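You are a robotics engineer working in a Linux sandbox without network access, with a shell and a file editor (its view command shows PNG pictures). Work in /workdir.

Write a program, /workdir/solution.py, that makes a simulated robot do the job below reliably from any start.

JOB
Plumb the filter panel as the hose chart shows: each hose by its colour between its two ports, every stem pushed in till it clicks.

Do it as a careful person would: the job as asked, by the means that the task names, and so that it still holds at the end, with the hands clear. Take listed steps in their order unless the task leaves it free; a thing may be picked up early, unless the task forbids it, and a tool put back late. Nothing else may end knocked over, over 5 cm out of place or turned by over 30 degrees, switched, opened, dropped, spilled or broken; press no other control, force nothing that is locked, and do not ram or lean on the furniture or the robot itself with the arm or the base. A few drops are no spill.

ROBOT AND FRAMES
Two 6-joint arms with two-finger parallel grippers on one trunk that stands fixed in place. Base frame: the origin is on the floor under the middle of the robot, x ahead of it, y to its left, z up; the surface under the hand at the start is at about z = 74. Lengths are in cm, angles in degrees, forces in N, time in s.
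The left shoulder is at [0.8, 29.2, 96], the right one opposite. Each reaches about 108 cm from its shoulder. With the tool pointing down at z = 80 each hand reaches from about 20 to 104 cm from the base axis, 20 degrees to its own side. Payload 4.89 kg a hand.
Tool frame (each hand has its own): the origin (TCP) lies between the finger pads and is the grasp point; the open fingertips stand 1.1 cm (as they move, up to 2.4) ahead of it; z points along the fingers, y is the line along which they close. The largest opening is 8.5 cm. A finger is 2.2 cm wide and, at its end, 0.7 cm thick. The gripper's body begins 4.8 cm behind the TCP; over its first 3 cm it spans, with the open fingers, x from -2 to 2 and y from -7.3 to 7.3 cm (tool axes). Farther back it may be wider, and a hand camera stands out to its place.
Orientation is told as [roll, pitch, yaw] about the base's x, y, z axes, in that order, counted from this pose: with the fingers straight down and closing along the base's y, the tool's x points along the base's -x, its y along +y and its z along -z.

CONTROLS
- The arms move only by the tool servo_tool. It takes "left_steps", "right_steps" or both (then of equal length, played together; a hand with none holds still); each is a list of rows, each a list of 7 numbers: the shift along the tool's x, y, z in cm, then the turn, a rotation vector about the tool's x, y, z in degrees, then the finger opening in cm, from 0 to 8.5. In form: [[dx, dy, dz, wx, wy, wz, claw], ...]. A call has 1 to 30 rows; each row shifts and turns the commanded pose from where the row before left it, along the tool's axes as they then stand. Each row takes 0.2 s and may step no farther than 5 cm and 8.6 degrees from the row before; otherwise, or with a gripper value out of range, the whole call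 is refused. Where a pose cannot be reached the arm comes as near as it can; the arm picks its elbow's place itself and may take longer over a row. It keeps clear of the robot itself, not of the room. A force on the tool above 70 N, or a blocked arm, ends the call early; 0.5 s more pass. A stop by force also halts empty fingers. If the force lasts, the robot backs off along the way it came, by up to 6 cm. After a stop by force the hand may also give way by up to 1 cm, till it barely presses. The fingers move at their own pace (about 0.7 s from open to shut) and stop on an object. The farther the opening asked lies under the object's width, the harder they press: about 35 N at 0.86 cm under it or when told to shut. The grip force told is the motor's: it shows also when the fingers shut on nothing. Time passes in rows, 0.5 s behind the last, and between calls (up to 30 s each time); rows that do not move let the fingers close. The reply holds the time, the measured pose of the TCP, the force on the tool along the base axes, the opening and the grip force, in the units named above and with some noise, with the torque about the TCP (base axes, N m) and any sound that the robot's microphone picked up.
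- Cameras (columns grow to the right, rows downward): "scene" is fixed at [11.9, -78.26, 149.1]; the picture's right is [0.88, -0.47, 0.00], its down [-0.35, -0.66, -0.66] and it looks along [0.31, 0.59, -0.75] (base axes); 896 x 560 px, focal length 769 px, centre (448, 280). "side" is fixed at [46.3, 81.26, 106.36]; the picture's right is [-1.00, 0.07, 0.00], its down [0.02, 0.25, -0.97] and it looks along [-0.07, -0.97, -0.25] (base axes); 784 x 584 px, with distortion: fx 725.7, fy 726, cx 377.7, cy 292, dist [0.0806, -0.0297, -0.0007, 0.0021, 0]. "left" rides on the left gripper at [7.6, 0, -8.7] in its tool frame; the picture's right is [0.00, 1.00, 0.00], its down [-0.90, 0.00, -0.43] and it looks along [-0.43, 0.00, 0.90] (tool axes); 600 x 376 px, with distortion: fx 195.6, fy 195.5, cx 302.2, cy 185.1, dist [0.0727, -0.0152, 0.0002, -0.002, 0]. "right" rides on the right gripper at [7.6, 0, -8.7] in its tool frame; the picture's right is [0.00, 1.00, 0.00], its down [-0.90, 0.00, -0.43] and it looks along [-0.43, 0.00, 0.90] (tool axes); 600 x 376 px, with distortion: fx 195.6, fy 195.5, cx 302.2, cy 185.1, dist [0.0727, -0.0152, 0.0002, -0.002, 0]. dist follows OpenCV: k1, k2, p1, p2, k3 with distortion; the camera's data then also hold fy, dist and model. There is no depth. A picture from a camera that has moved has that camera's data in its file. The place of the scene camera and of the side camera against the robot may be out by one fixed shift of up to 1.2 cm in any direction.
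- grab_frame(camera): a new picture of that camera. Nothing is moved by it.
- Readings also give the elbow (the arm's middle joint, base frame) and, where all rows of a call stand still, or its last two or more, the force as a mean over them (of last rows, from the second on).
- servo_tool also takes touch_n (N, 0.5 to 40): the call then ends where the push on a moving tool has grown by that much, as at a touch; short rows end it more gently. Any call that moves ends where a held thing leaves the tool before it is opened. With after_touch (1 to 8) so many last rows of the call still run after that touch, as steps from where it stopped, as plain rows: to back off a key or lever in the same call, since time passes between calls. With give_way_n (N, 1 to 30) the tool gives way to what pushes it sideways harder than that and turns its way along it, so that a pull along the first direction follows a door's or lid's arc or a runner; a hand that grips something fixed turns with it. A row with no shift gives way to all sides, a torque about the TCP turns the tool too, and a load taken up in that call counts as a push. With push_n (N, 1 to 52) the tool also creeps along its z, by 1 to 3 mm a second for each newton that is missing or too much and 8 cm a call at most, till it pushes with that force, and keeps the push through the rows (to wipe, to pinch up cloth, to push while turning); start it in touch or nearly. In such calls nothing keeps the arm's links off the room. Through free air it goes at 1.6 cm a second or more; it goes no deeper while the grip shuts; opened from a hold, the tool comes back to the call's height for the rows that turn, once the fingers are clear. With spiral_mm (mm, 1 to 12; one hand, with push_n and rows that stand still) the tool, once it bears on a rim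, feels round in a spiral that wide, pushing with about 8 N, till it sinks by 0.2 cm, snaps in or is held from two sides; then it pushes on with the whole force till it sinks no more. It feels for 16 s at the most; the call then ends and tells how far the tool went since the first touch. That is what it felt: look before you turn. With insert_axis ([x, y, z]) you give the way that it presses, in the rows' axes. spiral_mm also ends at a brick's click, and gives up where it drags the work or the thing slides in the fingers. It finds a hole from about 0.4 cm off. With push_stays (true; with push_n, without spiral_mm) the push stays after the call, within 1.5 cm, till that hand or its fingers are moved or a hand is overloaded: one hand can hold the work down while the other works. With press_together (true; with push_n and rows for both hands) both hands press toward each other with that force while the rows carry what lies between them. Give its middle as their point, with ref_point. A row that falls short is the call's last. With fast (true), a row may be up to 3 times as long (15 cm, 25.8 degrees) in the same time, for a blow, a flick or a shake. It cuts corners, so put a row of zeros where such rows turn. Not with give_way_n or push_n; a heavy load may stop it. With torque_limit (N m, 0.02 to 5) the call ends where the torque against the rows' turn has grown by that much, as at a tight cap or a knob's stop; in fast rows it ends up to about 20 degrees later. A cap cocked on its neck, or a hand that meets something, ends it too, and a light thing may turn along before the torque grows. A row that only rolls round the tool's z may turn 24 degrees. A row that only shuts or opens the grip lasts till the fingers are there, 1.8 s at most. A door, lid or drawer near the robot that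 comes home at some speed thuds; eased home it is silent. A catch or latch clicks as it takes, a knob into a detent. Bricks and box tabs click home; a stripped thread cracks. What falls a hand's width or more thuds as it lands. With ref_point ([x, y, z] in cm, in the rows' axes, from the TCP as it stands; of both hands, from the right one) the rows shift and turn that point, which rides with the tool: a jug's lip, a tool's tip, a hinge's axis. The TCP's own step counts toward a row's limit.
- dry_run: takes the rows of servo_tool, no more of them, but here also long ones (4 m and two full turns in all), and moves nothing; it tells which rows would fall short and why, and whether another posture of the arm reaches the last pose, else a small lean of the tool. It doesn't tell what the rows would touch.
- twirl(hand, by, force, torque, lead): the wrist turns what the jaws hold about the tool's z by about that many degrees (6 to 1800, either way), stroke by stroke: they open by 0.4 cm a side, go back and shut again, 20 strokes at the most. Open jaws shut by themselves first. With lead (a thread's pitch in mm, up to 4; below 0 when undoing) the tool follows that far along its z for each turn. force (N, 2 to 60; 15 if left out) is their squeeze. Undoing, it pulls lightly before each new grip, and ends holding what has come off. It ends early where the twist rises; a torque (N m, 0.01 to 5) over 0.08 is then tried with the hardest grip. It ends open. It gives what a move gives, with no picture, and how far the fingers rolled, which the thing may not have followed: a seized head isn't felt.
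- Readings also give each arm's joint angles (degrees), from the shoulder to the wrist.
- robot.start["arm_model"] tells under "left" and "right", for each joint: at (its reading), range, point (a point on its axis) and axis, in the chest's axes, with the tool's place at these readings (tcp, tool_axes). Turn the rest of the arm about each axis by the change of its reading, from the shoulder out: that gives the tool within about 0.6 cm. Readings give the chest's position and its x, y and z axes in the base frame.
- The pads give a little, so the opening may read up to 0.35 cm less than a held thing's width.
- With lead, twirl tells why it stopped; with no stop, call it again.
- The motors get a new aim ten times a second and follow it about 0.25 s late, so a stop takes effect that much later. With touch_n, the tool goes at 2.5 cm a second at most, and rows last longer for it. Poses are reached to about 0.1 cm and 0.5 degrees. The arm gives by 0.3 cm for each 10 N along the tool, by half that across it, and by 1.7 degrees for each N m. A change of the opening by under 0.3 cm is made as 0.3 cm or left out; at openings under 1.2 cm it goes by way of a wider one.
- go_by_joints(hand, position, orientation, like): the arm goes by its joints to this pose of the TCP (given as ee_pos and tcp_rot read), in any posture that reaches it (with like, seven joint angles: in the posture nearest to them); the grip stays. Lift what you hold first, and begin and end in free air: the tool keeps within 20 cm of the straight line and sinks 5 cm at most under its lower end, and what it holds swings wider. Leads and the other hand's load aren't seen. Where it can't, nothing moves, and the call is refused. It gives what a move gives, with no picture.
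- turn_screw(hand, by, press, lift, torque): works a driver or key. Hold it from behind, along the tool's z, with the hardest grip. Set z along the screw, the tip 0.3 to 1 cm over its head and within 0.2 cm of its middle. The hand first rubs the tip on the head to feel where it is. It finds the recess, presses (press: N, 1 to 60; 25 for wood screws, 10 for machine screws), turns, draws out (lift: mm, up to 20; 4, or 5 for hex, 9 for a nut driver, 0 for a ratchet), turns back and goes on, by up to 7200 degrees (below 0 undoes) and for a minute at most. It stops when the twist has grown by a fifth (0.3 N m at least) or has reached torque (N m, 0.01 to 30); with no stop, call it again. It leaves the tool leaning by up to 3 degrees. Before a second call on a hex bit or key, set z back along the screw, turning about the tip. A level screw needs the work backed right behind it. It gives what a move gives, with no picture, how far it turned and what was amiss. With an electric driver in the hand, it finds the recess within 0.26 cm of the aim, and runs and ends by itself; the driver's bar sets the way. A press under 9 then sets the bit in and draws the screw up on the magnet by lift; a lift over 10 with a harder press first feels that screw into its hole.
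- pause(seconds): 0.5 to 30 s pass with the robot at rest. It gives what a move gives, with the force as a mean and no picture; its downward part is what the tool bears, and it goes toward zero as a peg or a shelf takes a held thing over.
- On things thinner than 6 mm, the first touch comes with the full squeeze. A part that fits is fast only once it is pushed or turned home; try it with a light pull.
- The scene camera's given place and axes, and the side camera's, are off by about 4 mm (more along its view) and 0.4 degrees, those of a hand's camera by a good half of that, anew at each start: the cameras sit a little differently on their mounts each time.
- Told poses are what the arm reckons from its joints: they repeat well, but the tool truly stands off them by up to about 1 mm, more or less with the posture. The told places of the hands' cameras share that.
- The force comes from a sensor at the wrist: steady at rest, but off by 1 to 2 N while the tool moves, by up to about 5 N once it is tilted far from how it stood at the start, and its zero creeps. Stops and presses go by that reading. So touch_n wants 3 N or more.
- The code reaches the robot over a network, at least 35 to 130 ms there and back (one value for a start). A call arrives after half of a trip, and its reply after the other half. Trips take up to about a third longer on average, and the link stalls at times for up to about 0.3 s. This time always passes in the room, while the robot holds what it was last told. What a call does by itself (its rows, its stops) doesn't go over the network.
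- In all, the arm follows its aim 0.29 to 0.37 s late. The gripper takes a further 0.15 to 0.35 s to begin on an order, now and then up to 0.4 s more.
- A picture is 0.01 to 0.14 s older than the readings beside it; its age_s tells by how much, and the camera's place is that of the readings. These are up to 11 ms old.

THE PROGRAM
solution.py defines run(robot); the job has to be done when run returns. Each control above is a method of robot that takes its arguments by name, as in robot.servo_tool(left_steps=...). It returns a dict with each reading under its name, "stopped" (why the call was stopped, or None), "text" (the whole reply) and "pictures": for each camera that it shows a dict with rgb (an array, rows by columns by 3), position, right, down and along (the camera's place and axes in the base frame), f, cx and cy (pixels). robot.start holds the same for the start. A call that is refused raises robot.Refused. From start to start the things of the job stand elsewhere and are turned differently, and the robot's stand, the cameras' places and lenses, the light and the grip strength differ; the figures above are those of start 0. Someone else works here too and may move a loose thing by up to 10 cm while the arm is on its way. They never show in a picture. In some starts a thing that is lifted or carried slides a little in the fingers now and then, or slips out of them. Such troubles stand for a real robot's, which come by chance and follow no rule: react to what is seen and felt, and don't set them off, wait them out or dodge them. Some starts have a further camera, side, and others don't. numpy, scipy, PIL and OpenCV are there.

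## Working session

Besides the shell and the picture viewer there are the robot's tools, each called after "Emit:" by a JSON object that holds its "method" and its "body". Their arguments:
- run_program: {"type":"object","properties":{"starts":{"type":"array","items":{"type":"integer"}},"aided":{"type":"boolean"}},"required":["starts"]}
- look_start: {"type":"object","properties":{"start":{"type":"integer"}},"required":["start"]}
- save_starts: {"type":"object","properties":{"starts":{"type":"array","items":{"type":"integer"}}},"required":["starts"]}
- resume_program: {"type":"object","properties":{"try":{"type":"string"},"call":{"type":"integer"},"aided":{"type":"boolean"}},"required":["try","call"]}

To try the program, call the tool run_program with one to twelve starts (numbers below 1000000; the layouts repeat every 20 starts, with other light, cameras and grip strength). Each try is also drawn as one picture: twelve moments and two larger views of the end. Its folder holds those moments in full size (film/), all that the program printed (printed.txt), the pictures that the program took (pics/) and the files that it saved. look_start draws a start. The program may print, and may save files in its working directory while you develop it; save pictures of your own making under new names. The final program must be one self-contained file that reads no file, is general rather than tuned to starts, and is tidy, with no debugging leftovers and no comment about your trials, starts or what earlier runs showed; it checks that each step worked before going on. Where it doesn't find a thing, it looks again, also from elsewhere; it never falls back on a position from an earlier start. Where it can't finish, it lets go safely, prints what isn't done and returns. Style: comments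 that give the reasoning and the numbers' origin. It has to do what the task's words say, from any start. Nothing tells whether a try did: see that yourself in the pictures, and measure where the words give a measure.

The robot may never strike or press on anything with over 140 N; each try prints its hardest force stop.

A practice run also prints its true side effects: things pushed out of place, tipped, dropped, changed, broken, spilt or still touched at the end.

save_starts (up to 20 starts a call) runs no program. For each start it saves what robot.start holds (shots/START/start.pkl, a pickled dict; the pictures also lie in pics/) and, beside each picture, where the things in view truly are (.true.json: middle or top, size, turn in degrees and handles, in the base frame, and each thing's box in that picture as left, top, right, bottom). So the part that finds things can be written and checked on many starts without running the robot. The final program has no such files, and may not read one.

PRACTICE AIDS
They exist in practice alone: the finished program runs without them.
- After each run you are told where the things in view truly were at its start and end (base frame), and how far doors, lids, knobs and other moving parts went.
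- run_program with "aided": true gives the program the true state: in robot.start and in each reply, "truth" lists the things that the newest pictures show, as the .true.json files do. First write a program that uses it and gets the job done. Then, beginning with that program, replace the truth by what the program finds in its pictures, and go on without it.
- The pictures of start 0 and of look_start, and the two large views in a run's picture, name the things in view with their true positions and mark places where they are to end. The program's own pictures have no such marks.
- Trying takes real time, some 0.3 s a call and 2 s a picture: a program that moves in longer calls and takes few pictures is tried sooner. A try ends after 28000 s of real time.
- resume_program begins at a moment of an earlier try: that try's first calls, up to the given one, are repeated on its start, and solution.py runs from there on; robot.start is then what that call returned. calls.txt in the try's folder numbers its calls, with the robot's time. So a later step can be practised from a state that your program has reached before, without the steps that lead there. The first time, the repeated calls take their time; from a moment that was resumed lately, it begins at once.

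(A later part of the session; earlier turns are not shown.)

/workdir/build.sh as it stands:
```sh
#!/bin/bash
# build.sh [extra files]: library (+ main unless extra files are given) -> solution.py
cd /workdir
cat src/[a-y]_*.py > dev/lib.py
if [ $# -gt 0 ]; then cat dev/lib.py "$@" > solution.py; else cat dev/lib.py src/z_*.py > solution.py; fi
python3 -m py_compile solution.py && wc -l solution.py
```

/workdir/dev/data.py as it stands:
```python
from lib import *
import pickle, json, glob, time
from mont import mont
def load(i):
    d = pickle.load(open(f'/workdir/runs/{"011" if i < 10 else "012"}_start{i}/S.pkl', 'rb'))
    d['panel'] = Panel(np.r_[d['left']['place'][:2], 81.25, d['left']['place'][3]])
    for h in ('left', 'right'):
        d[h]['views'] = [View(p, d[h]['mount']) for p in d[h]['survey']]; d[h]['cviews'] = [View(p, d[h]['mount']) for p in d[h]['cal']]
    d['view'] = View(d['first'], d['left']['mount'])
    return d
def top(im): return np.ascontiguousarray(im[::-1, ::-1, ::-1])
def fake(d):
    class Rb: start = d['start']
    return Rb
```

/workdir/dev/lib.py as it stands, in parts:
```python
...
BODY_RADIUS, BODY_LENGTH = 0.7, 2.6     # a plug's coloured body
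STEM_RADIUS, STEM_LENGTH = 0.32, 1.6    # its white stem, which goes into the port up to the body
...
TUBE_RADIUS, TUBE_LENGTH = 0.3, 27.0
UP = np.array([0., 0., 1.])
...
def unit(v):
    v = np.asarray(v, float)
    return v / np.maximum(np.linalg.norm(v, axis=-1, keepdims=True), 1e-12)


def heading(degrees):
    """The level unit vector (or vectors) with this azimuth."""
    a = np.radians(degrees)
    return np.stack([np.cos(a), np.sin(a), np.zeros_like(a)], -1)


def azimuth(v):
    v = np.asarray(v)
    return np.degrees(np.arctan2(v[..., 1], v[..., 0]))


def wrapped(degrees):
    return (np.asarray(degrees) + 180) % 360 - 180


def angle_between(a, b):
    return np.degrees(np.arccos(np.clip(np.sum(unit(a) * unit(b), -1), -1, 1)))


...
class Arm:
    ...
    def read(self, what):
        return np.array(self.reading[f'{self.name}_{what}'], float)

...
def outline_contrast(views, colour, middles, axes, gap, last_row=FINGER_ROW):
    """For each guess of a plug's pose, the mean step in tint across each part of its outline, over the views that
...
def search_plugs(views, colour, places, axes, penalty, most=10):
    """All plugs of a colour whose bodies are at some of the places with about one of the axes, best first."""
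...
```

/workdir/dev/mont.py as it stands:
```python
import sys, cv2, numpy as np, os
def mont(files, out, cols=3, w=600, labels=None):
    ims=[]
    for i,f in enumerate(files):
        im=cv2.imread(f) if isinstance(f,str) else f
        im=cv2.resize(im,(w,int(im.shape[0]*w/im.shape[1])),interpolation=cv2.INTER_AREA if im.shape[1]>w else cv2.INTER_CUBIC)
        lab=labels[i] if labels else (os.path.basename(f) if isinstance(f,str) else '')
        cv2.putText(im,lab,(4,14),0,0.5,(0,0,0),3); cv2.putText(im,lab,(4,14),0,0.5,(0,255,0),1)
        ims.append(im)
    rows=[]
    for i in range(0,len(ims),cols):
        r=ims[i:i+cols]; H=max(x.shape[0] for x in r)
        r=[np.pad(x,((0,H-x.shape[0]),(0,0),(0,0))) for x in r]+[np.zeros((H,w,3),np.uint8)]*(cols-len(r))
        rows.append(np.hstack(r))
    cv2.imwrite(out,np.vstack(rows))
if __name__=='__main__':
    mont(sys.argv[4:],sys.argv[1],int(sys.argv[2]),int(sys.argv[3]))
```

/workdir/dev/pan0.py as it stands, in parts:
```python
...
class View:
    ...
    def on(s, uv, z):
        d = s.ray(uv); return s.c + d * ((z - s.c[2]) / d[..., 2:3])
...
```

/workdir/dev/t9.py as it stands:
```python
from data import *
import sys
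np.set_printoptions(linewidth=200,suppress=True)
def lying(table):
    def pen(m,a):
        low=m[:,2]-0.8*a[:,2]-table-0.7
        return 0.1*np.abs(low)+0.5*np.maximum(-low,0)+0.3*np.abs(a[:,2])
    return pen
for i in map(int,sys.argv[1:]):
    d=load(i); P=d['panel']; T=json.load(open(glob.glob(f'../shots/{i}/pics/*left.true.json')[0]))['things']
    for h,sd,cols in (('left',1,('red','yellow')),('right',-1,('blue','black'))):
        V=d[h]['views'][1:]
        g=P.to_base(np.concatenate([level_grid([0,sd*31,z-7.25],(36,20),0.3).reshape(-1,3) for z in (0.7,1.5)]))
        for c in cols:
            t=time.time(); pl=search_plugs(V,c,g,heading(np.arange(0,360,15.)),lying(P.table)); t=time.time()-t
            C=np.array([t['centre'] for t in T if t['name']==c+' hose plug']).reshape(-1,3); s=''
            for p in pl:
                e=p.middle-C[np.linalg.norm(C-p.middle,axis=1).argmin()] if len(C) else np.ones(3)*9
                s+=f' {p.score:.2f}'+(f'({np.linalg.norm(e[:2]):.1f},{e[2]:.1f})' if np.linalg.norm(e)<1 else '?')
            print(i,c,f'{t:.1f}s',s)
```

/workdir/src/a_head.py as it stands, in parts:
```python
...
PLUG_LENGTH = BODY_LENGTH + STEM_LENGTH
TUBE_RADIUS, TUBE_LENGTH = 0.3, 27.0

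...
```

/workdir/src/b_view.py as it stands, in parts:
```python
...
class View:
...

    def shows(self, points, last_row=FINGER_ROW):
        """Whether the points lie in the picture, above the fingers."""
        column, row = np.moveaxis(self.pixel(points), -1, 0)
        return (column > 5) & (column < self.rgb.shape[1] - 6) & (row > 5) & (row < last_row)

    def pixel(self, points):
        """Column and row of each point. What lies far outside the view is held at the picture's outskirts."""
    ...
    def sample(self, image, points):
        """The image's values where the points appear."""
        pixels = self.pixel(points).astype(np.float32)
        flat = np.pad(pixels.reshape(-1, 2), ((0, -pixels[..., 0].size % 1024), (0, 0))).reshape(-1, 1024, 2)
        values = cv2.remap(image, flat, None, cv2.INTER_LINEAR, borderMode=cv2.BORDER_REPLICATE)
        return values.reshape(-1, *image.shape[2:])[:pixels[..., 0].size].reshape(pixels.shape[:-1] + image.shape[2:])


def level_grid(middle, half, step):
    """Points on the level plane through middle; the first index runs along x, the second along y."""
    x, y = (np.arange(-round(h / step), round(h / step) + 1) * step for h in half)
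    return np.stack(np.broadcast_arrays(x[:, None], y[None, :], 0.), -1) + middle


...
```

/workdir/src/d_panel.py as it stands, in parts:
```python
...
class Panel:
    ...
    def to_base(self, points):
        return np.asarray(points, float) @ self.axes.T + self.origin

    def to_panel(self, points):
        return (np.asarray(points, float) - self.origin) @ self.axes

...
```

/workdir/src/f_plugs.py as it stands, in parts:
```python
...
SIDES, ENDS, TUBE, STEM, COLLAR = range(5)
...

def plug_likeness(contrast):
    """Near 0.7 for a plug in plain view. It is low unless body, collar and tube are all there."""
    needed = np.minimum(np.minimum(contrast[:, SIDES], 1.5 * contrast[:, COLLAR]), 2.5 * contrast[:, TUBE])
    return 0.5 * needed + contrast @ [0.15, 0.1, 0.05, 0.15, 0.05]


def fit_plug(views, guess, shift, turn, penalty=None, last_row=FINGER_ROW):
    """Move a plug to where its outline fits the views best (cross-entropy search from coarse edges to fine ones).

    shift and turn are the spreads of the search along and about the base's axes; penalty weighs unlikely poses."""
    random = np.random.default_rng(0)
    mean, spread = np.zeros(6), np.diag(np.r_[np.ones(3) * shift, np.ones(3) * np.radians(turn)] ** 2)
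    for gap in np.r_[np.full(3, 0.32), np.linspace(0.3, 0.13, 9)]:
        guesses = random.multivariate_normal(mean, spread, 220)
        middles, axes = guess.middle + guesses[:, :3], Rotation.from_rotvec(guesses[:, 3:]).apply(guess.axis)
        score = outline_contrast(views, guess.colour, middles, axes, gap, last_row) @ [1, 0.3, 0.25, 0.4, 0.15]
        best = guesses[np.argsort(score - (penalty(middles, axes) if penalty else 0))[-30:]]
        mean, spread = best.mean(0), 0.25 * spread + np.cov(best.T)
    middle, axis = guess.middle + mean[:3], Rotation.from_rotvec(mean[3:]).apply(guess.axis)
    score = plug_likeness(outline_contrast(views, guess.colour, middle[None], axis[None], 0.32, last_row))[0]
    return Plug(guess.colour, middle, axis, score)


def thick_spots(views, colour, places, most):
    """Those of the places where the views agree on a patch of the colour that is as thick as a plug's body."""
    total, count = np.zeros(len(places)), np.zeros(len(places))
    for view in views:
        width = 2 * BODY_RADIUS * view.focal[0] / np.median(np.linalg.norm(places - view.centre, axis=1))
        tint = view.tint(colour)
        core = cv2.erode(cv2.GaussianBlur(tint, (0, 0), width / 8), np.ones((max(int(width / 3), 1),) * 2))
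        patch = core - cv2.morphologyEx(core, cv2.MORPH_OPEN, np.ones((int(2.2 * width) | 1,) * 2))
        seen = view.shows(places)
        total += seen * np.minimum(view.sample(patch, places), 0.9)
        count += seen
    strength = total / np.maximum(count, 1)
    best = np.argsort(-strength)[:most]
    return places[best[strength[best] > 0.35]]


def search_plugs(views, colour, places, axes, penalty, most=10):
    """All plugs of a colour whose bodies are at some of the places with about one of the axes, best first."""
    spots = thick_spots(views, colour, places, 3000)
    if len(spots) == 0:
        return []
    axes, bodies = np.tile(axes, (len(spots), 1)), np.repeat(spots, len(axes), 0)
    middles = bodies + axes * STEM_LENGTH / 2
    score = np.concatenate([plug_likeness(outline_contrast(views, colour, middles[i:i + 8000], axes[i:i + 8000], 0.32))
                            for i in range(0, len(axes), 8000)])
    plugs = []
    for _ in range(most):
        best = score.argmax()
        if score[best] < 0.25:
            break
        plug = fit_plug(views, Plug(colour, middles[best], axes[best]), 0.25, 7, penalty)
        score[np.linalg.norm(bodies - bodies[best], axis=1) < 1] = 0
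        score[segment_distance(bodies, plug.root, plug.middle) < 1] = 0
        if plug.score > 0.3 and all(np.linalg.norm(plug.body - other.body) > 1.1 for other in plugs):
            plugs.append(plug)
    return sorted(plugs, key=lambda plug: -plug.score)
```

```bash
cd /workdir/src
python3 - <<'EOF'
s=open('b_view.py').read()
s=s.replace('''    def shows(self''','''    def streaks(self, colour):
        """The tint above that of the surroundings, for things up to about 3 cm wide."""
        if ('streaks', colour) not in self.maps:
            tint = cv2.GaussianBlur(self.tint(colour), (0, 0), 0.7)
            self.maps['streaks', colour] = cv2.morphologyEx(tint, cv2.MORPH_TOPHAT, np.ones((19, 19)))
        return self.maps['streaks', colour]

    def shows(self''')
open('b_view.py','w').write(s)
EOF
cat > g_hoses.py <<'EOF'

# ---------------------------------------------------------------------------------------------------- finding hoses
TRACE_STEP = 0.6


class Hose:
    """A loose hose: its plugs and the middle line of its tube from the first plug's root on."""

    def __init__(self, plugs, tube, score):
        self.plugs, self.tube, self.score, self.colour = plugs, tube, score, plugs[0].colour
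        ends = [np.linspace(plug.tip, plug.root, 8) for plug in plugs]
        self.line = np.vstack([ends[0], tube] + [end[::-1] for end in ends[1:]])
        radii = [STEM_RADIUS] * 3 + [BODY_RADIUS] * 5
        self.radii = np.array(radii + [TUBE_RADIUS] * len(tube) + radii[::-1] * (len(plugs) - 1))
        self.turning = np.sum(wrapped(np.diff(azimuth(np.diff(tube, axis=0)))))     # to the left, from the first plug


def tube_likeness(views, colour, points, directions):
    total, count = np.zeros(len(points)), np.zeros(len(points))
    for view in views:
        sideways = unit(np.cross(directions, points - view.centre))
        tint = view.sample(view.streaks(colour), points + np.array([0, -0.2, 0.2, -0.65, 0.65])[:, None, None] * sideways)
        seen = view.shows(points)
        total += seen * np.minimum([0.4, 0.3, 0.3, -0.2, -0.2] @ tint, 1)
        count += seen
    return np.where(count > 0, total / np.maximum(count, 1), 0.2)


def trace_hoses(views, plug, others, table):
    """Follow the tube from a plug (beam search in space; it bends smoothly and mostly lies on the table).

    Returns a hose for each of the other plugs that the tube can lead to after its known length."""
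    turns = np.radians([(a, b) for a in (-26, -16, -7, 0, 7, 16, 26) for b in (-8, 0, 8)])
    stiffness = turns ** 2 @ [0.6, 1.5]
    paths, directions, scores = plug.root[None, None], -plug.axis[None], np.zeros(1)
    ends = {}
    for step in range(1, int((TUBE_LENGTH + 2.5) / TRACE_STEP)):
        left = unit(np.cross(UP, directions))
        directions = unit(directions[:, None] + turns[:, :1] * left[:, None]
                          + turns[:, 1:] * np.cross(directions, left)[:, None]).reshape(-1, 3)
        points = np.repeat(paths[:, -1], len(turns), 0) + TRACE_STEP * directions
        height = points[:, 2] - table - TUBE_RADIUS
        scores = ((scores[:, None] - stiffness).ravel() + tube_likeness(views, plug.colour, points, directions)
                  - 0.02 * np.clip(height, 0, 2) - np.maximum(-height, 0))
        order = np.argsort(-scores)
        cells = np.round(np.c_[points / 0.35, directions / 0.25][order]) @ 257. ** np.arange(6)
        kept = order[np.sort(np.unique(cells, return_index=True)[1])[:120]]        # alike guesses must not crowd others out
        paths = np.concatenate([paths[kept // len(turns)], points[kept, None]], 1)
        directions, scores = directions[kept], scores[kept]
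        if scores[0] < 0.25 * step - 1.5:
            break
        for other in others if step * TRACE_STEP > TUBE_LENGTH - 3 else []:
            miss = np.linalg.norm(paths[:, -1] - other.root, axis=1) + angle_between(directions, other.axis) / 50
            rating = np.where(miss < 1.3, (scores - miss) / step, -1)
            if rating.max() > ends.get(other, (0.25,))[0]:
                ends[other] = rating.max(), paths[rating.argmax()]
    return [Hose([plug, other], path, rating) for other, (rating, path) in ends.items()]


def search_hoses(views, colour, places, table):
    """The hoses of one colour that lie at some of the places."""
    def unrest(middles, axes):          # most plugs lie flat on the table, and none lies under it
        height = middles[:, 2] - 0.8 * axes[:, 2] - table - BODY_RADIUS
        return 0.1 * np.abs(height) + 0.5 * np.maximum(-height, 0) + 0.3 * np.abs(axes[:, 2])

    plugs = search_plugs(views, colour, places, heading(np.arange(0., 360, 15)), unrest, 14)
    plugs = [plug for plug in plugs if plug.score > 0.55]
    traced = [hose for plug in plugs for hose in trace_hoses(views, plug, [p for p in plugs if p is not plug], table)]
    hoses = []
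    for hose in sorted(traced, key=lambda hose: -hose.score - min(plug.score for plug in hose.plugs)):
        if not any(plug in other.plugs for other in hoses for plug in hose.plugs):
            hoses.append(hose)
    return hoses

EOF
cd /workdir; ./build.sh dev/collect.py; cd dev; cat > t10.py <<'EOF'
from data import *
import sys
np.set_printoptions(linewidth=200,suppress=True)
def draw(P,V,H,sd,res=0.1):
    g=P.to_base(level_grid([0,sd*32,0.4-7.25],(34,19),res)); im=0;n=1e-6
    for v in V:
        m=v.shows(g)[...,None]; im=im+v.sample(v.rgb,g)*m.astype(float); n=n+m
    im=top((im/n).astype(np.uint8))
    def px(q): q=P.to_panel(q); return (int((sd*32+19-q[1])/res),int((34-q[0])/res))
    for h in H:
        for q in h.line:
            z=np.clip((q[2]-P.table-0.3)/1.2,0,1); cv2.circle(im,px(q),2,(int(255*z),int(255*(1-z)),int(255*z)),-1)
    return im
if __name__=='__main__':
  ims=[];labs=[]
  for i in map(int,sys.argv[1:]):
    d=load(i); P=d['panel']
    for h,sd,cols in (('left',1,('red','yellow')),('right',-1,('blue','black'))):
        V=d[h]['views'][1:]; HH=[]
        g=P.to_base(np.concatenate([level_grid([0,sd*31,z-7.25],(36,20),0.3).reshape(-1,3) for z in (0.7,1.5)]))
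        s=''
        for c in cols:
            t=time.time(); H=search_hoses(V,c,g,P.table); t=time.time()-t; HH+=H
            s+=f' | {c} {t:.1f}s '+' '.join(f'[{x.score:.2f} {min(p.score for p in x.plugs):.2f} L{(len(x.tube)-1)*.6:.1f} {x.turning:.0f}]' for x in H)
        print(i,s); ims.append(draw(P,V,HH,sd)); labs.append(f'{i}')
  mont(ims,'../v/a.png',6,330,labs)
EOF
python3 t10.py 1 3 4 5 7 10 16 18 12
```

```text
674 solution.py
1  | red 1.4s  | yellow 2.3s [0.80 0.92 L28.8 186]
1  | blue 1.6s [0.93 1.20 L28.8 182] [0.91 1.20 L28.8 -175] | black 1.8s [0.66 0.95 L28.2 189]
3  | red 1.7s [0.96 1.10 L28.8 179] | yellow 2.4s [0.80 1.03 L28.8 -182] [0.76 0.99 L28.8 182] [0.75 0.99 L28.8 177]
3  | blue 1.8s [0.97 1.21 L28.8 -175] [0.96 1.19 L28.8 184] | black 1.7s [0.74 0.89 L28.8 182]
4  | red 1.7s [0.96 1.06 L28.8 -183] | yellow 2.7s [0.92 1.13 L28.8 158] [0.87 0.90 L28.8 -190] [0.87 0.86 L28.8 -156]
4  | blue 1.9s [0.95 1.18 L28.8 -175] [0.95 1.00 L28.8 191] | black 2.0s [0.68 0.87 L28.8 -177]
5  | red 1.5s [0.95 1.08 L28.8 -181] | yellow 3.0s [0.76 1.07 L28.8 185] [0.78 1.01 L28.8 -182] [0.75 0.67 L28.8 -182]
5  | blue 1.7s [0.96 1.19 L28.8 179] [0.96 1.18 L28.8 -177] | black 1.2s [0.75 0.95 L28.8 -176]
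7  | red 1.3s [0.94 1.11 L28.2 -182] | yellow 2.0s [0.73 1.02 L28.8 170] [0.71 0.97 L28.8 -182] [0.70 0.97 L28.8 -180]
7  | blue 1.7s [0.96 1.17 L28.8 182] [0.96 1.16 L28.8 -182] | black 1.7s [0.79 0.97 L28.2 183]
10  | red 1.0s [0.93 1.06 L28.8 174] | yellow 2.1s [0.75 0.99 L28.8 -182] [0.69 0.92 L28.8 -177] [0.64 0.86 L28.8 -189]
10  | blue 1.6s [0.92 1.17 L28.8 182] [0.91 1.10 L28.8 183] | black 1.9s 
16  | red 1.4s [0.96 1.10 L28.8 -181] | yellow 1.9s [0.76 1.01 L28.8 -175] [0.73 0.97 L28.8 183] [0.73 0.96 L28.8 -180]
16  | blue 1.6s [0.97 1.25 L28.8 183] [0.94 1.25 L28.8 191] | black 1.6s 
18  | red 1.0s [0.85 1.11 L28.8 182] | yellow 2.2s [0.77 0.96 L28.8 184] [0.74 0.99 L28.8 182] [0.75 0.98 L28.8 177]
18  | blue 1.8s [0.97 1.10 L28.8 184] | black 1.9s [0.73 0.87 L28.8 -168]
12  | red 1.5s [0.93 1.09 L28.8 -181] | yellow 2.2s [0.74 0.97 L28.8 -175] [0.72 0.96 L28.8 -181] [0.80 0.73 L28.8 -191]
12  | blue 1.7s [0.98 1.25 L28.8 177] [0.98 1.22 L28.8 182] | black 2.7s [0.89 1.03 L28.2 -181] [0.49 0.67 L26.4 -5]
```

View /workdir/v/a.png

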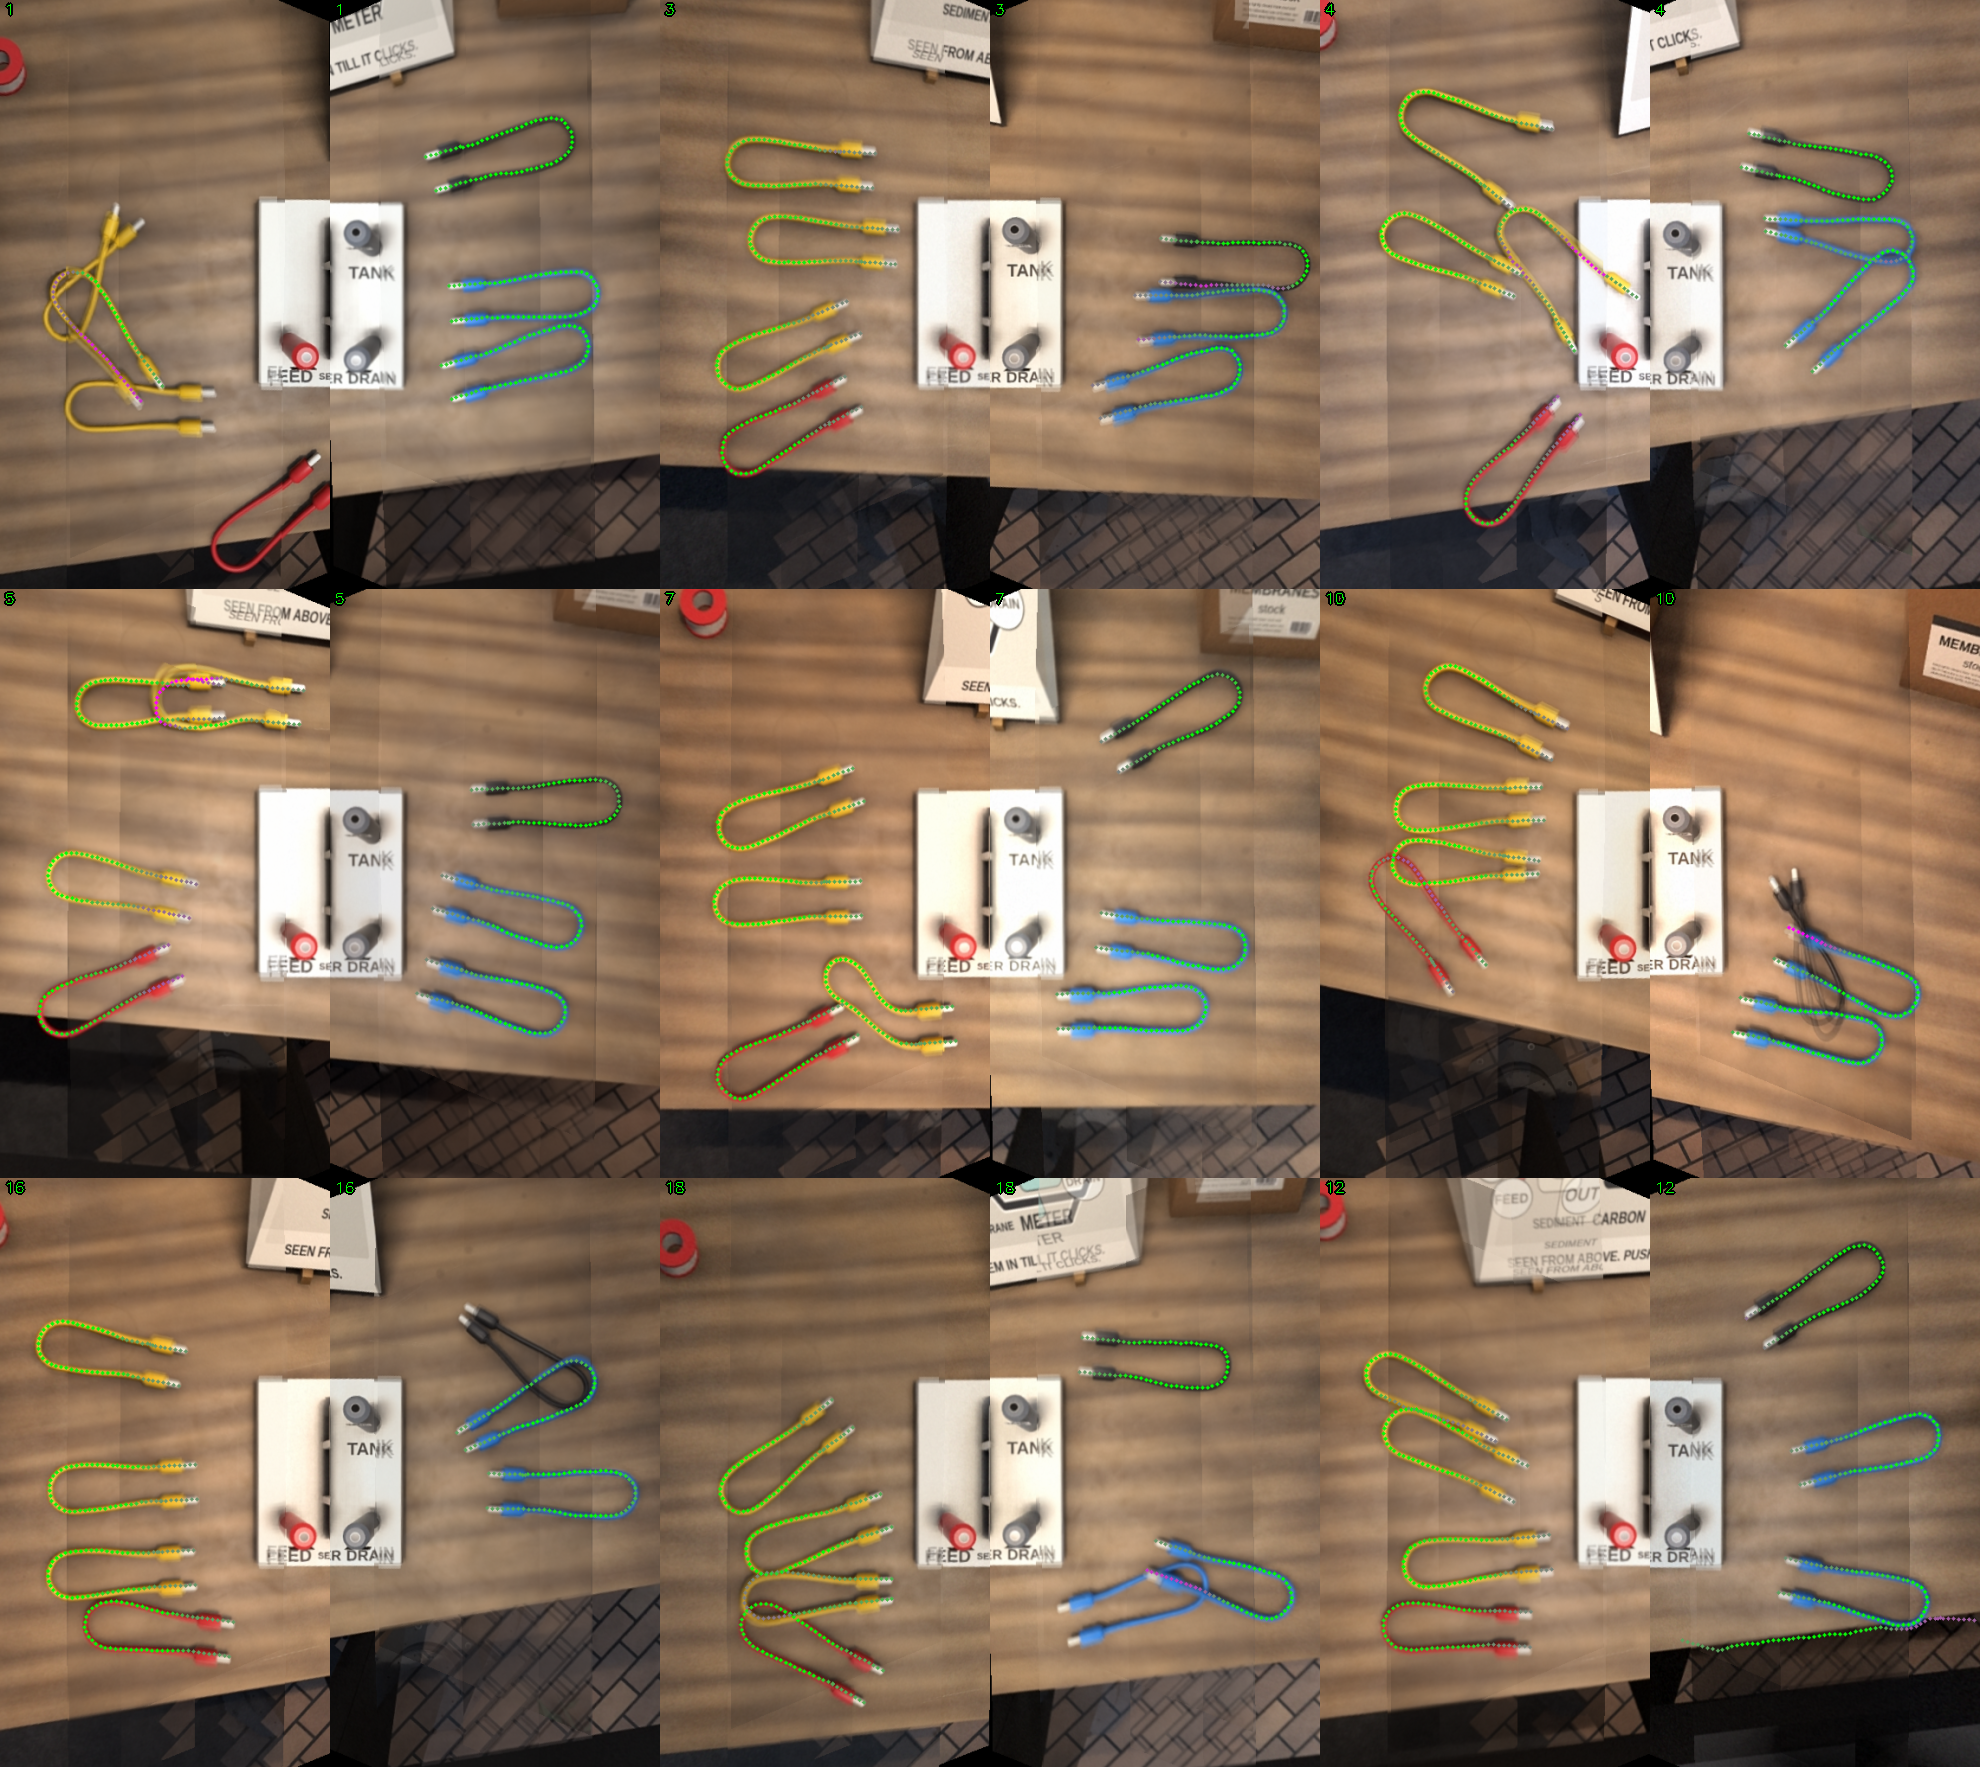

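```bash
cd /workdir; sed -i 's/TUBE_RADIUS, TUBE_LENGTH = 0.3, 27.0/TUBE_RADIUS, TUBE_LENGTH = 0.3, 29.5/' src/a_head.py; ./build.sh dev/collect.py; cd dev; python3 t10.py 1 5 10 16 18 12; cat > t11.py <<'EOF'
from data import *
ims=[]
for i,h,box in ((10,'right',(0,-27)),(16,'right',(10,-33)),(1,'left',(2,38)),(5,'left',(21,29))):
    d=load(i); P=d['panel']
    for v in d[h]['views'][1:]:
        c=v.pixel(P.to_base([*box,-7])).astype(int); im=cv2.getRectSubPix(v.rgb,(170,150),(float(c[0]),float(c[1])))
        ims.append(np.ascontiguousarray(im[...,::-1]))
mont(ims,'../v/b.png',4,440)
EOF
python3 t11.py
```

```text
674 solution.py
1  | red 1.6s  | yellow 2.4s [0.80 0.92 L28.8 186]
1  | blue 1.7s [0.93 1.20 L28.8 182] [0.91 1.20 L28.8 -175] | black 1.9s [0.66 0.95 L28.2 189]
5  | red 1.5s [0.95 1.08 L28.8 -181] | yellow 3.1s [0.76 1.07 L28.8 185] [0.78 1.01 L28.8 -182] [0.75 0.67 L28.8 -182]
5  | blue 1.7s [0.96 1.19 L28.8 179] [0.96 1.18 L28.8 -177] | black 1.1s [0.75 0.95 L28.8 -176]
10  | red 1.0s [0.93 1.06 L28.8 174] | yellow 2.2s [0.75 0.99 L28.8 -182] [0.69 0.92 L28.8 -177] [0.64 0.86 L28.8 -189]
10  | blue 1.8s [0.92 1.17 L28.8 182] [0.91 1.10 L28.8 183] | black 2.0s 
16  | red 1.5s [0.96 1.10 L28.8 -181] | yellow 2.1s [0.76 1.01 L28.8 -175] [0.73 0.97 L28.8 183] [0.73 0.96 L28.8 -180]
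16  | blue 1.7s [0.97 1.25 L28.8 183] [0.94 1.25 L28.8 191] | black 1.8s 
18  | red 1.0s [0.85 1.11 L28.8 182] | yellow 2.5s [0.77 0.96 L28.8 184] [0.74 0.99 L28.8 182] [0.75 0.98 L28.8 177]
18  | blue 1.9s [0.97 1.10 L28.8 184] | black 2.1s [0.73 0.87 L28.8 -168]
12  | red 1.6s [0.93 1.09 L28.8 -181] | yellow 2.3s [0.74 0.97 L28.8 -175] [0.72 0.96 L28.8 -181] [0.80 0.73 L28.8 -191]
12  | blue 1.8s [0.98 1.25 L28.8 177] [0.98 1.22 L28.8 182] | black 3.0s [0.89 1.03 L28.2 -181]
```

View /workdir/v/b.png

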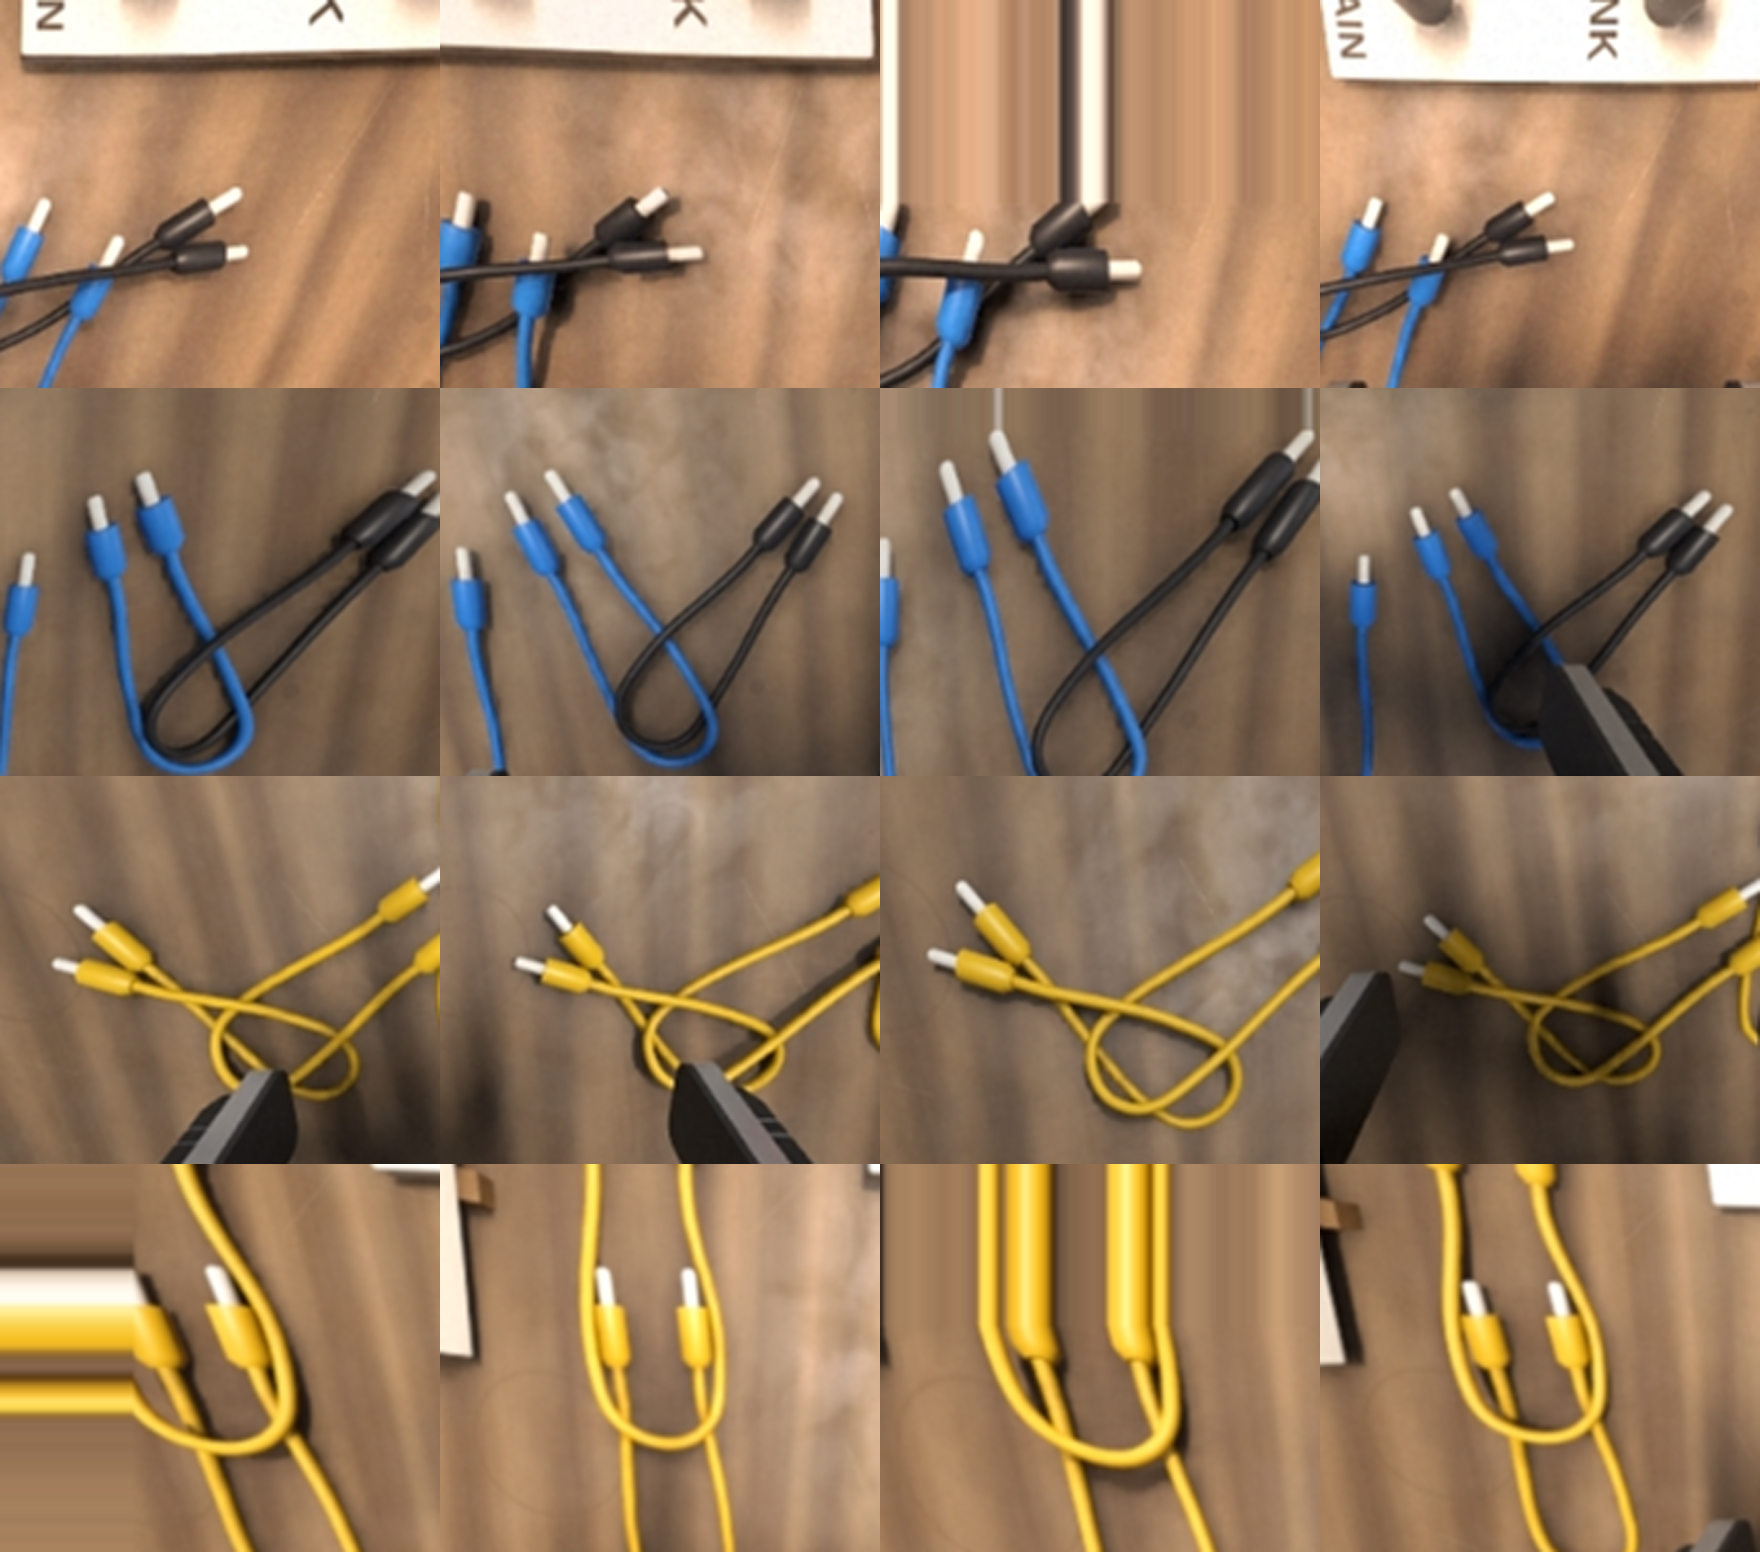

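```bash
cd /workdir
sed -i 's/TUBE_RADIUS, TUBE_LENGTH = 0.3, 29.5/TUBE_RADIUS, TUBE_LENGTH = 0.3, 28.8/' src/a_head.py
python3 - <<'EOF'
s=open('/workdir/src/g_hoses.py').read()
a=s.index("        order = np.argsort(-scores)"); b=s.index("        paths = np.concatenate")
s=s[:a]+'''        kept = np.argsort(-scores)[:np.sum(scores > scores.max() - 5)]
        kept = kept[first_in_cell(np.c_[points / 0.35, directions / 0.25][kept], 1)]
        kept = kept[first_in_cell(np.c_[points / 2, directions][kept], 12)][:200]     # one branch must not crowd others out
'''+s[b:]
s=s.replace('''def trace_hoses(''','''def first_in_cell(coordinates, count):
    """Marks the first few rows that fall into each unit cell."""
    cells = np.round(coordinates) @ 257. ** np.arange(coordinates.shape[1])
    order = np.argsort(cells, kind='stable')
    marks = np.zeros(len(cells), bool)
    marks[order] = np.arange(len(cells)) - np.searchsorted(cells[order], cells[order]) < count
    return marks


def trace_hoses(''')
s=s.replace("int((TUBE_LENGTH + 2.5) / TRACE_STEP)","int((TUBE_LENGTH + 2) / TRACE_STEP)").replace("TUBE_LENGTH - 3","TUBE_LENGTH - 2")
open('/workdir/src/g_hoses.py','w').write(s)
EOF
./build.sh dev/collect.py; cd dev; python3 t10.py 1 5 10 16 18 12; cat > t12.py <<'EOF'
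from data import *
from t9 import lying
for i,h,sd,c in ((10,'right',-1,'black'),(16,'right',-1,'black'),(1,'left',1,'yellow')):
    d=load(i); P=d['panel']; V=d[h]['views'][1:]
    g=P.to_base(np.concatenate([level_grid([0,sd*31,z-7.25],(36,20),0.3).reshape(-1,3) for z in (0.7,1.5)]))
    for p in search_plugs(V,c,g,heading(np.arange(0,360,15.)),lying(P.table),14):
        print(i,P.to_panel(p.middle).round(1),(p.axis@P.axes).round(2),round(p.score,2),outline_contrast(V,c,p.middle[None],p.axis[None],.32).round(2))
EOF
python3 - <<'EOF'
s=open('/workdir/dev/t9.py').read().replace("for i in map(int,sys.argv[1:]):","for i in map(int,sys.argv[1:] if __name__=='__main__' else []):")
open('/workdir/dev/t9.py','w').write(s)
EOF
python3 t12.py
```

```text
683 solution.py
1  | red 2.0s  | yellow 3.0s [0.82 1.09 L28.8 -181]
1  | blue 2.1s [0.93 1.20 L28.8 182] [0.91 1.20 L28.8 -175] | black 2.8s [0.66 0.95 L28.2 189]
5  | red 2.1s [0.95 1.08 L28.8 181] | yellow 4.6s [0.76 1.07 L28.8 185] [0.78 1.01 L28.8 -182] [0.75 0.67 L28.8 -182]
5  | blue 2.4s [0.96 1.19 L28.8 179] [0.96 1.18 L28.8 -177] | black 1.7s [0.75 0.95 L28.8 -176]
10  | red 1.4s [0.93 1.06 L28.8 174] | yellow 3.0s [0.75 0.99 L28.8 -182] [0.69 0.92 L28.8 -177] [0.63 0.86 L28.8 -191]
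10  | blue 2.2s [0.92 1.17 L28.8 182] [0.91 1.10 L28.8 183] | black 2.5s 
16  | red 2.2s [0.96 1.10 L28.8 -181] | yellow 2.9s [0.76 1.01 L28.8 -175] [0.73 0.97 L28.8 183] [0.73 0.96 L28.8 -180]
16  | blue 2.3s [0.97 1.25 L28.8 183] [0.94 1.25 L28.8 -191] | black 2.3s 
18  | red 1.4s [0.85 1.11 L28.8 182] | yellow 3.4s [0.77 0.96 L28.8 184] [0.75 0.98 L28.8 177] [0.74 0.99 L28.8 -178]
18  | blue 2.7s [0.97 1.10 L28.8 -182] [0.90 1.17 L28.8 -179] | black 3.2s [0.73 0.87 L28.8 -170]
12  | red 2.4s [0.93 1.09 L28.8 -181] | yellow 3.3s [0.74 0.97 L28.8 -175] [0.72 0.96 L28.8 -181] [0.80 0.73 L28.8 -191]
12  | blue 2.5s [0.98 1.25 L28.8 184] [0.98 1.22 L28.8 182] | black 4.6s [0.89 1.03 L28.2 -181] [0.47 0.67 L27.0 -27]
10 [ -1.2 -28.   -6.4] [0.83 0.54 0.15] 0.79 [[0.7  0.86 0.4  1.16 1.25]]
10 [-26.  -16.4  -6.4] [0.04 1.   0.01] 0.77 [[ 1.26  0.18  0.76 -0.48  0.75]]
10 [  2.6 -12.5  -6.5] [0.99 0.15 0.01] 0.75 [[0.85 0.38 1.27 0.39 0.67]]
10 [ 18.4 -15.1  -6.5] [-0.96 -0.27  0.02] 0.72 [[1.09 0.35 0.89 0.12 0.57]]
10 [-26.4 -18.6  -6.5] [ 0.14  0.99 -0.02] 0.55 [[1.17 0.1  1.25 0.29 0.33]]
10 [-28.3 -26.4  -6.6] [-0.31 -0.95 -0.05] 0.5 [[1.05 0.11 0.46 0.1  0.37]]
10 [ -5.3 -31.   -6.1] [-0.85 -0.52  0.02] 0.42 [[0.88 0.47 0.41 0.04 0.27]]
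10 [ 30.  -48.3  -6.5] [0.43 0.9  0.01] 0.38 [[0.79 0.16 1.26 0.09 0.21]]
10 [-26.2 -16.5  -6.5] [-0.41 -0.91  0.01] 0.35 [[1.24 0.65 0.99 0.1  0.04]]
10 [-27.4 -22.2  -6.6] [-0.32 -0.95 -0.02] 0.3 [[1.21 0.44 0.76 0.01 0.05]]
16 [ 18.  -30.4  -6.5] [0.53 0.85 0.02] 0.8 [[0.7  0.9  0.56 1.18 0.98]]
16 [ 20.5 -14.8  -6.4] [ 0.33 -0.95  0.  ] 0.73 [[0.71 0.22 0.47 0.68 2.41]]
16 [ 10.1 -42.5  -6.8] [ 0.83 -0.45 -0.32] 0.69 [[ 0.85  0.74  0.85 -0.14  0.78]]
16 [ 20.6 -19.9  -5. ] [-0.97 -0.25 -0.01] 0.61 [[1.   0.33 0.53 0.03 0.5 ]]
16 [  3.  -19.6  -6.6] [ 0.21 -0.97 -0.08] 0.58 [[0.66 0.16 1.01 0.15 1.28]]
16 [ -8.3 -16.9  -6.5] [ 0.45 -0.89 -0.02] 0.53 [[0.48 0.83 0.64 0.38 0.97]]
16 [  7.7 -39.2  -6.6] [-0.24  0.97 -0.02] 0.52 [[0.68 0.04 0.54 0.08 0.63]]
16 [ -5.3 -18.3  -6.5] [ 0.91 -0.41  0.02] 0.45 [[ 0.56  0.5   0.65 -0.14  0.62]]
16 [  3.7 -29.9  -6.5] [-0.81  0.59  0.  ] 0.44 [[0.35 0.06 0.58 0.79 1.16]]
16 [ -2.4 -12.4  -6.5] [-1.    0.03  0.01] 0.41 [[0.78 0.3  0.16 0.17 0.63]]
16 [  2.3 -13.3  -6.5] [ 0.99 -0.14  0.01] 0.32 [[0.64 0.46 1.05 0.31 0.1 ]]
1 [-9.  33.5 -6.6] [-0.82 -0.58 -0.01] 1.13 [[1.11 0.82 0.91 1.59 0.95]]
1 [-11.1  28.3  -6.4] [-0.02 -1.    0.02] 1.1 [[1.1  0.91 1.01 1.17 1.28]]
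1 [-15.1  28.4  -6.4] [-0.03 -1.    0.01] 1.09 [[1.1  0.89 0.97 1.15 1.37]]
1 [ 7.1 36.  -6.5] [ 0.67 -0.74  0.  ] 0.92 [[0.88 0.79 0.43 1.3  1.07]]
1 [-10.8  36.1  -6. ] [-0.78 -0.63  0.  ] 0.92 [[0.91 0.71 0.87 1.12 0.76]]
1 [ 8.3 38.  -6.3] [ 0.95 -0.3  -0.05] 0.88 [[0.81 0.72 0.54 1.22 1.41]]
1 [-1.1 44.8 -6.5] [-0.99  0.13  0.  ] 0.67 [[0.8  0.31 0.66 0.26 0.88]]
1 [-11.7  43.1  -6.5] [0.99 0.15 0.03] 0.45 [[0.52 0.25 0.6  0.03 1.1 ]]
1 [-4.8 42.5 -6.4] [0.51 0.86 0.02] 0.45 [[0.37 0.29 0.93 0.49 1.09]]
1 [ 0.8 39.9 -6.5] [0.81 0.59 0.04] 0.45 [[0.46 0.03 0.81 0.59 0.37]]
1 [-10.2  41.1  -6.6] [ 0.74 -0.68 -0.  ] 0.45 [[0.49 0.11 0.58 0.26 0.96]]
1 [ 2.2 42.4 -6.5] [-0.17  0.99 -0.  ] 0.4 [[0.71 0.27 0.13 0.44 0.78]]
1 [-15.8  37.4  -6.5] [-0.13 -0.99  0.  ] 0.31 [[0.49 0.08 0.84 0.26 0.18]]
```

```bash
cd /workdir; python3 - <<'EOF'
s=open('/workdir/src/f_plugs.py').read()
a=s.index("def plug_likeness"); b=s.index("def fit_plug")
s=s[:a]+'''def plug_likeness(contrast):
    """About 1 for a plug in plain view. It is low unless the body's sides and ends, collar and tube are all there."""
    needed = np.min(contrast[:, [SIDES, ENDS, COLLAR, TUBE]] * [1, 1.3, 1.2, 2.5], 1)
    return 0.5 * needed + contrast @ [0.1, 0.15, 0.05, 0.15, 0.05]


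'''+s[b:]
a=s.index("def thick_spots"); b=s.index("    plugs = []")
s=s[:a]+'''def mean_seen(views, points, measure):
    """The mean of measure(view) over the views that show each point; 0 where none does."""
    seen = np.array([view.shows(points) for view in views])
    return np.sum(seen * np.array([measure(view) for view in views]), 0) / np.maximum(seen.sum(0), 1)


def search_plugs(views, colour, places, axes, penalty, most):
    """The plugs of a colour whose bodies are at some of the places with about one of the axes, best first.

    A patch of the colour as thick as a body, with something much whiter a stem's distance away, is worth a full test."""
    def thickness(view):
        width = 2 * BODY_RADIUS * view.focal[0] / np.median(np.linalg.norm(places - view.centre, axis=1))
        core = cv2.erode(cv2.GaussianBlur(view.tint(colour), (0, 0), width / 8), np.ones((max(int(width / 3), 1),) * 2))
        return np.minimum(view.sample(cv2.morphologyEx(core, cv2.MORPH_TOPHAT, np.ones((int(3.5 * width) | 1,) * 2)), places), 0.8)

    def stem_contrast(view):
        body, stem, tube = view.sample(view.tint('white'), bodies + np.array([0, 2.1, -2.1])[:, None, None] * axes)
        return np.minimum(stem - np.maximum(body, tube), 0.8)

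    thick = mean_seen(views, places, thickness)
    spots = np.argsort(-thick)[:min(np.sum(thick > 0.3), 12000)]
    if len(spots) == 0:
        return []
    bodies, thick, axes = np.repeat(places[spots], len(axes), 0), np.repeat(thick[spots], len(axes)), np.tile(axes, (len(spots), 1))
    promising = np.argsort(-mean_seen(views, bodies, stem_contrast) - thick)[:15000]
    bodies, axes = bodies[promising], axes[promising]
    middles = bodies + axes * STEM_LENGTH / 2
    score = plug_likeness(outline_contrast(views, colour, middles, axes, 0.32))
'''+s[b:]
s=s.replace("if score[best] < 0.25:","if score[best] < 0.3:")
open('/workdir/src/f_plugs.py','w').write(s)
s=open('/workdir/src/g_hoses.py').read()
s=s.replace("plug.score > 0.55","plug.score > 0.5")
open('/workdir/src/g_hoses.py','w').write(s)
EOF
./build.sh dev/collect.py; cd dev; python3 t9.py 0 1 4 10 16 18 | cut -c1-150;  python3 t10.py 1 10 16
```

```text
686 solution.py
1  | red 1.2s  | yellow 2.3s [0.82 1.08 L28.8 -181]
1  | blue 1.8s [0.93 1.15 L28.8 182] [0.91 1.16 L28.8 -175] | black 2.1s [0.67 0.87 L28.8 -175]
10  | red 1.1s [0.93 1.05 L28.8 174] | yellow 2.4s [0.75 0.98 L28.8 -182] [0.69 0.91 L28.8 -177] [0.63 0.85 L28.8 -191]
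10  | blue 1.7s [0.92 1.16 L28.8 182] [0.91 1.02 L28.8 182] | black 1.5s 
16  | red 1.4s [0.96 1.09 L28.8 -181] | yellow 2.3s [0.76 0.96 L28.8 -175] [0.73 0.95 L28.8 -180] [0.73 0.94 L28.8 183]
16  | blue 1.5s [0.97 1.23 L28.8 183] [0.94 1.24 L28.8 -191] | black 1.7s Traceback (most recent call last):
  File "/workdir/dev/t9.py", line 15, in <module>
    t=time.time(); pl=search_plugs(V,c,g,heading(np.arange(0,360,15.)),lying(P.table)); t=time.time()-t
                      ~~~~~~~~~~~~^^^^^^^^^^^^^^^^^^^^^^^^^^^^^^^^^^^^^^^^^^^^^^^^^^^^
TypeError: search_plugs() missing 1 required positional argument: 'most'
```

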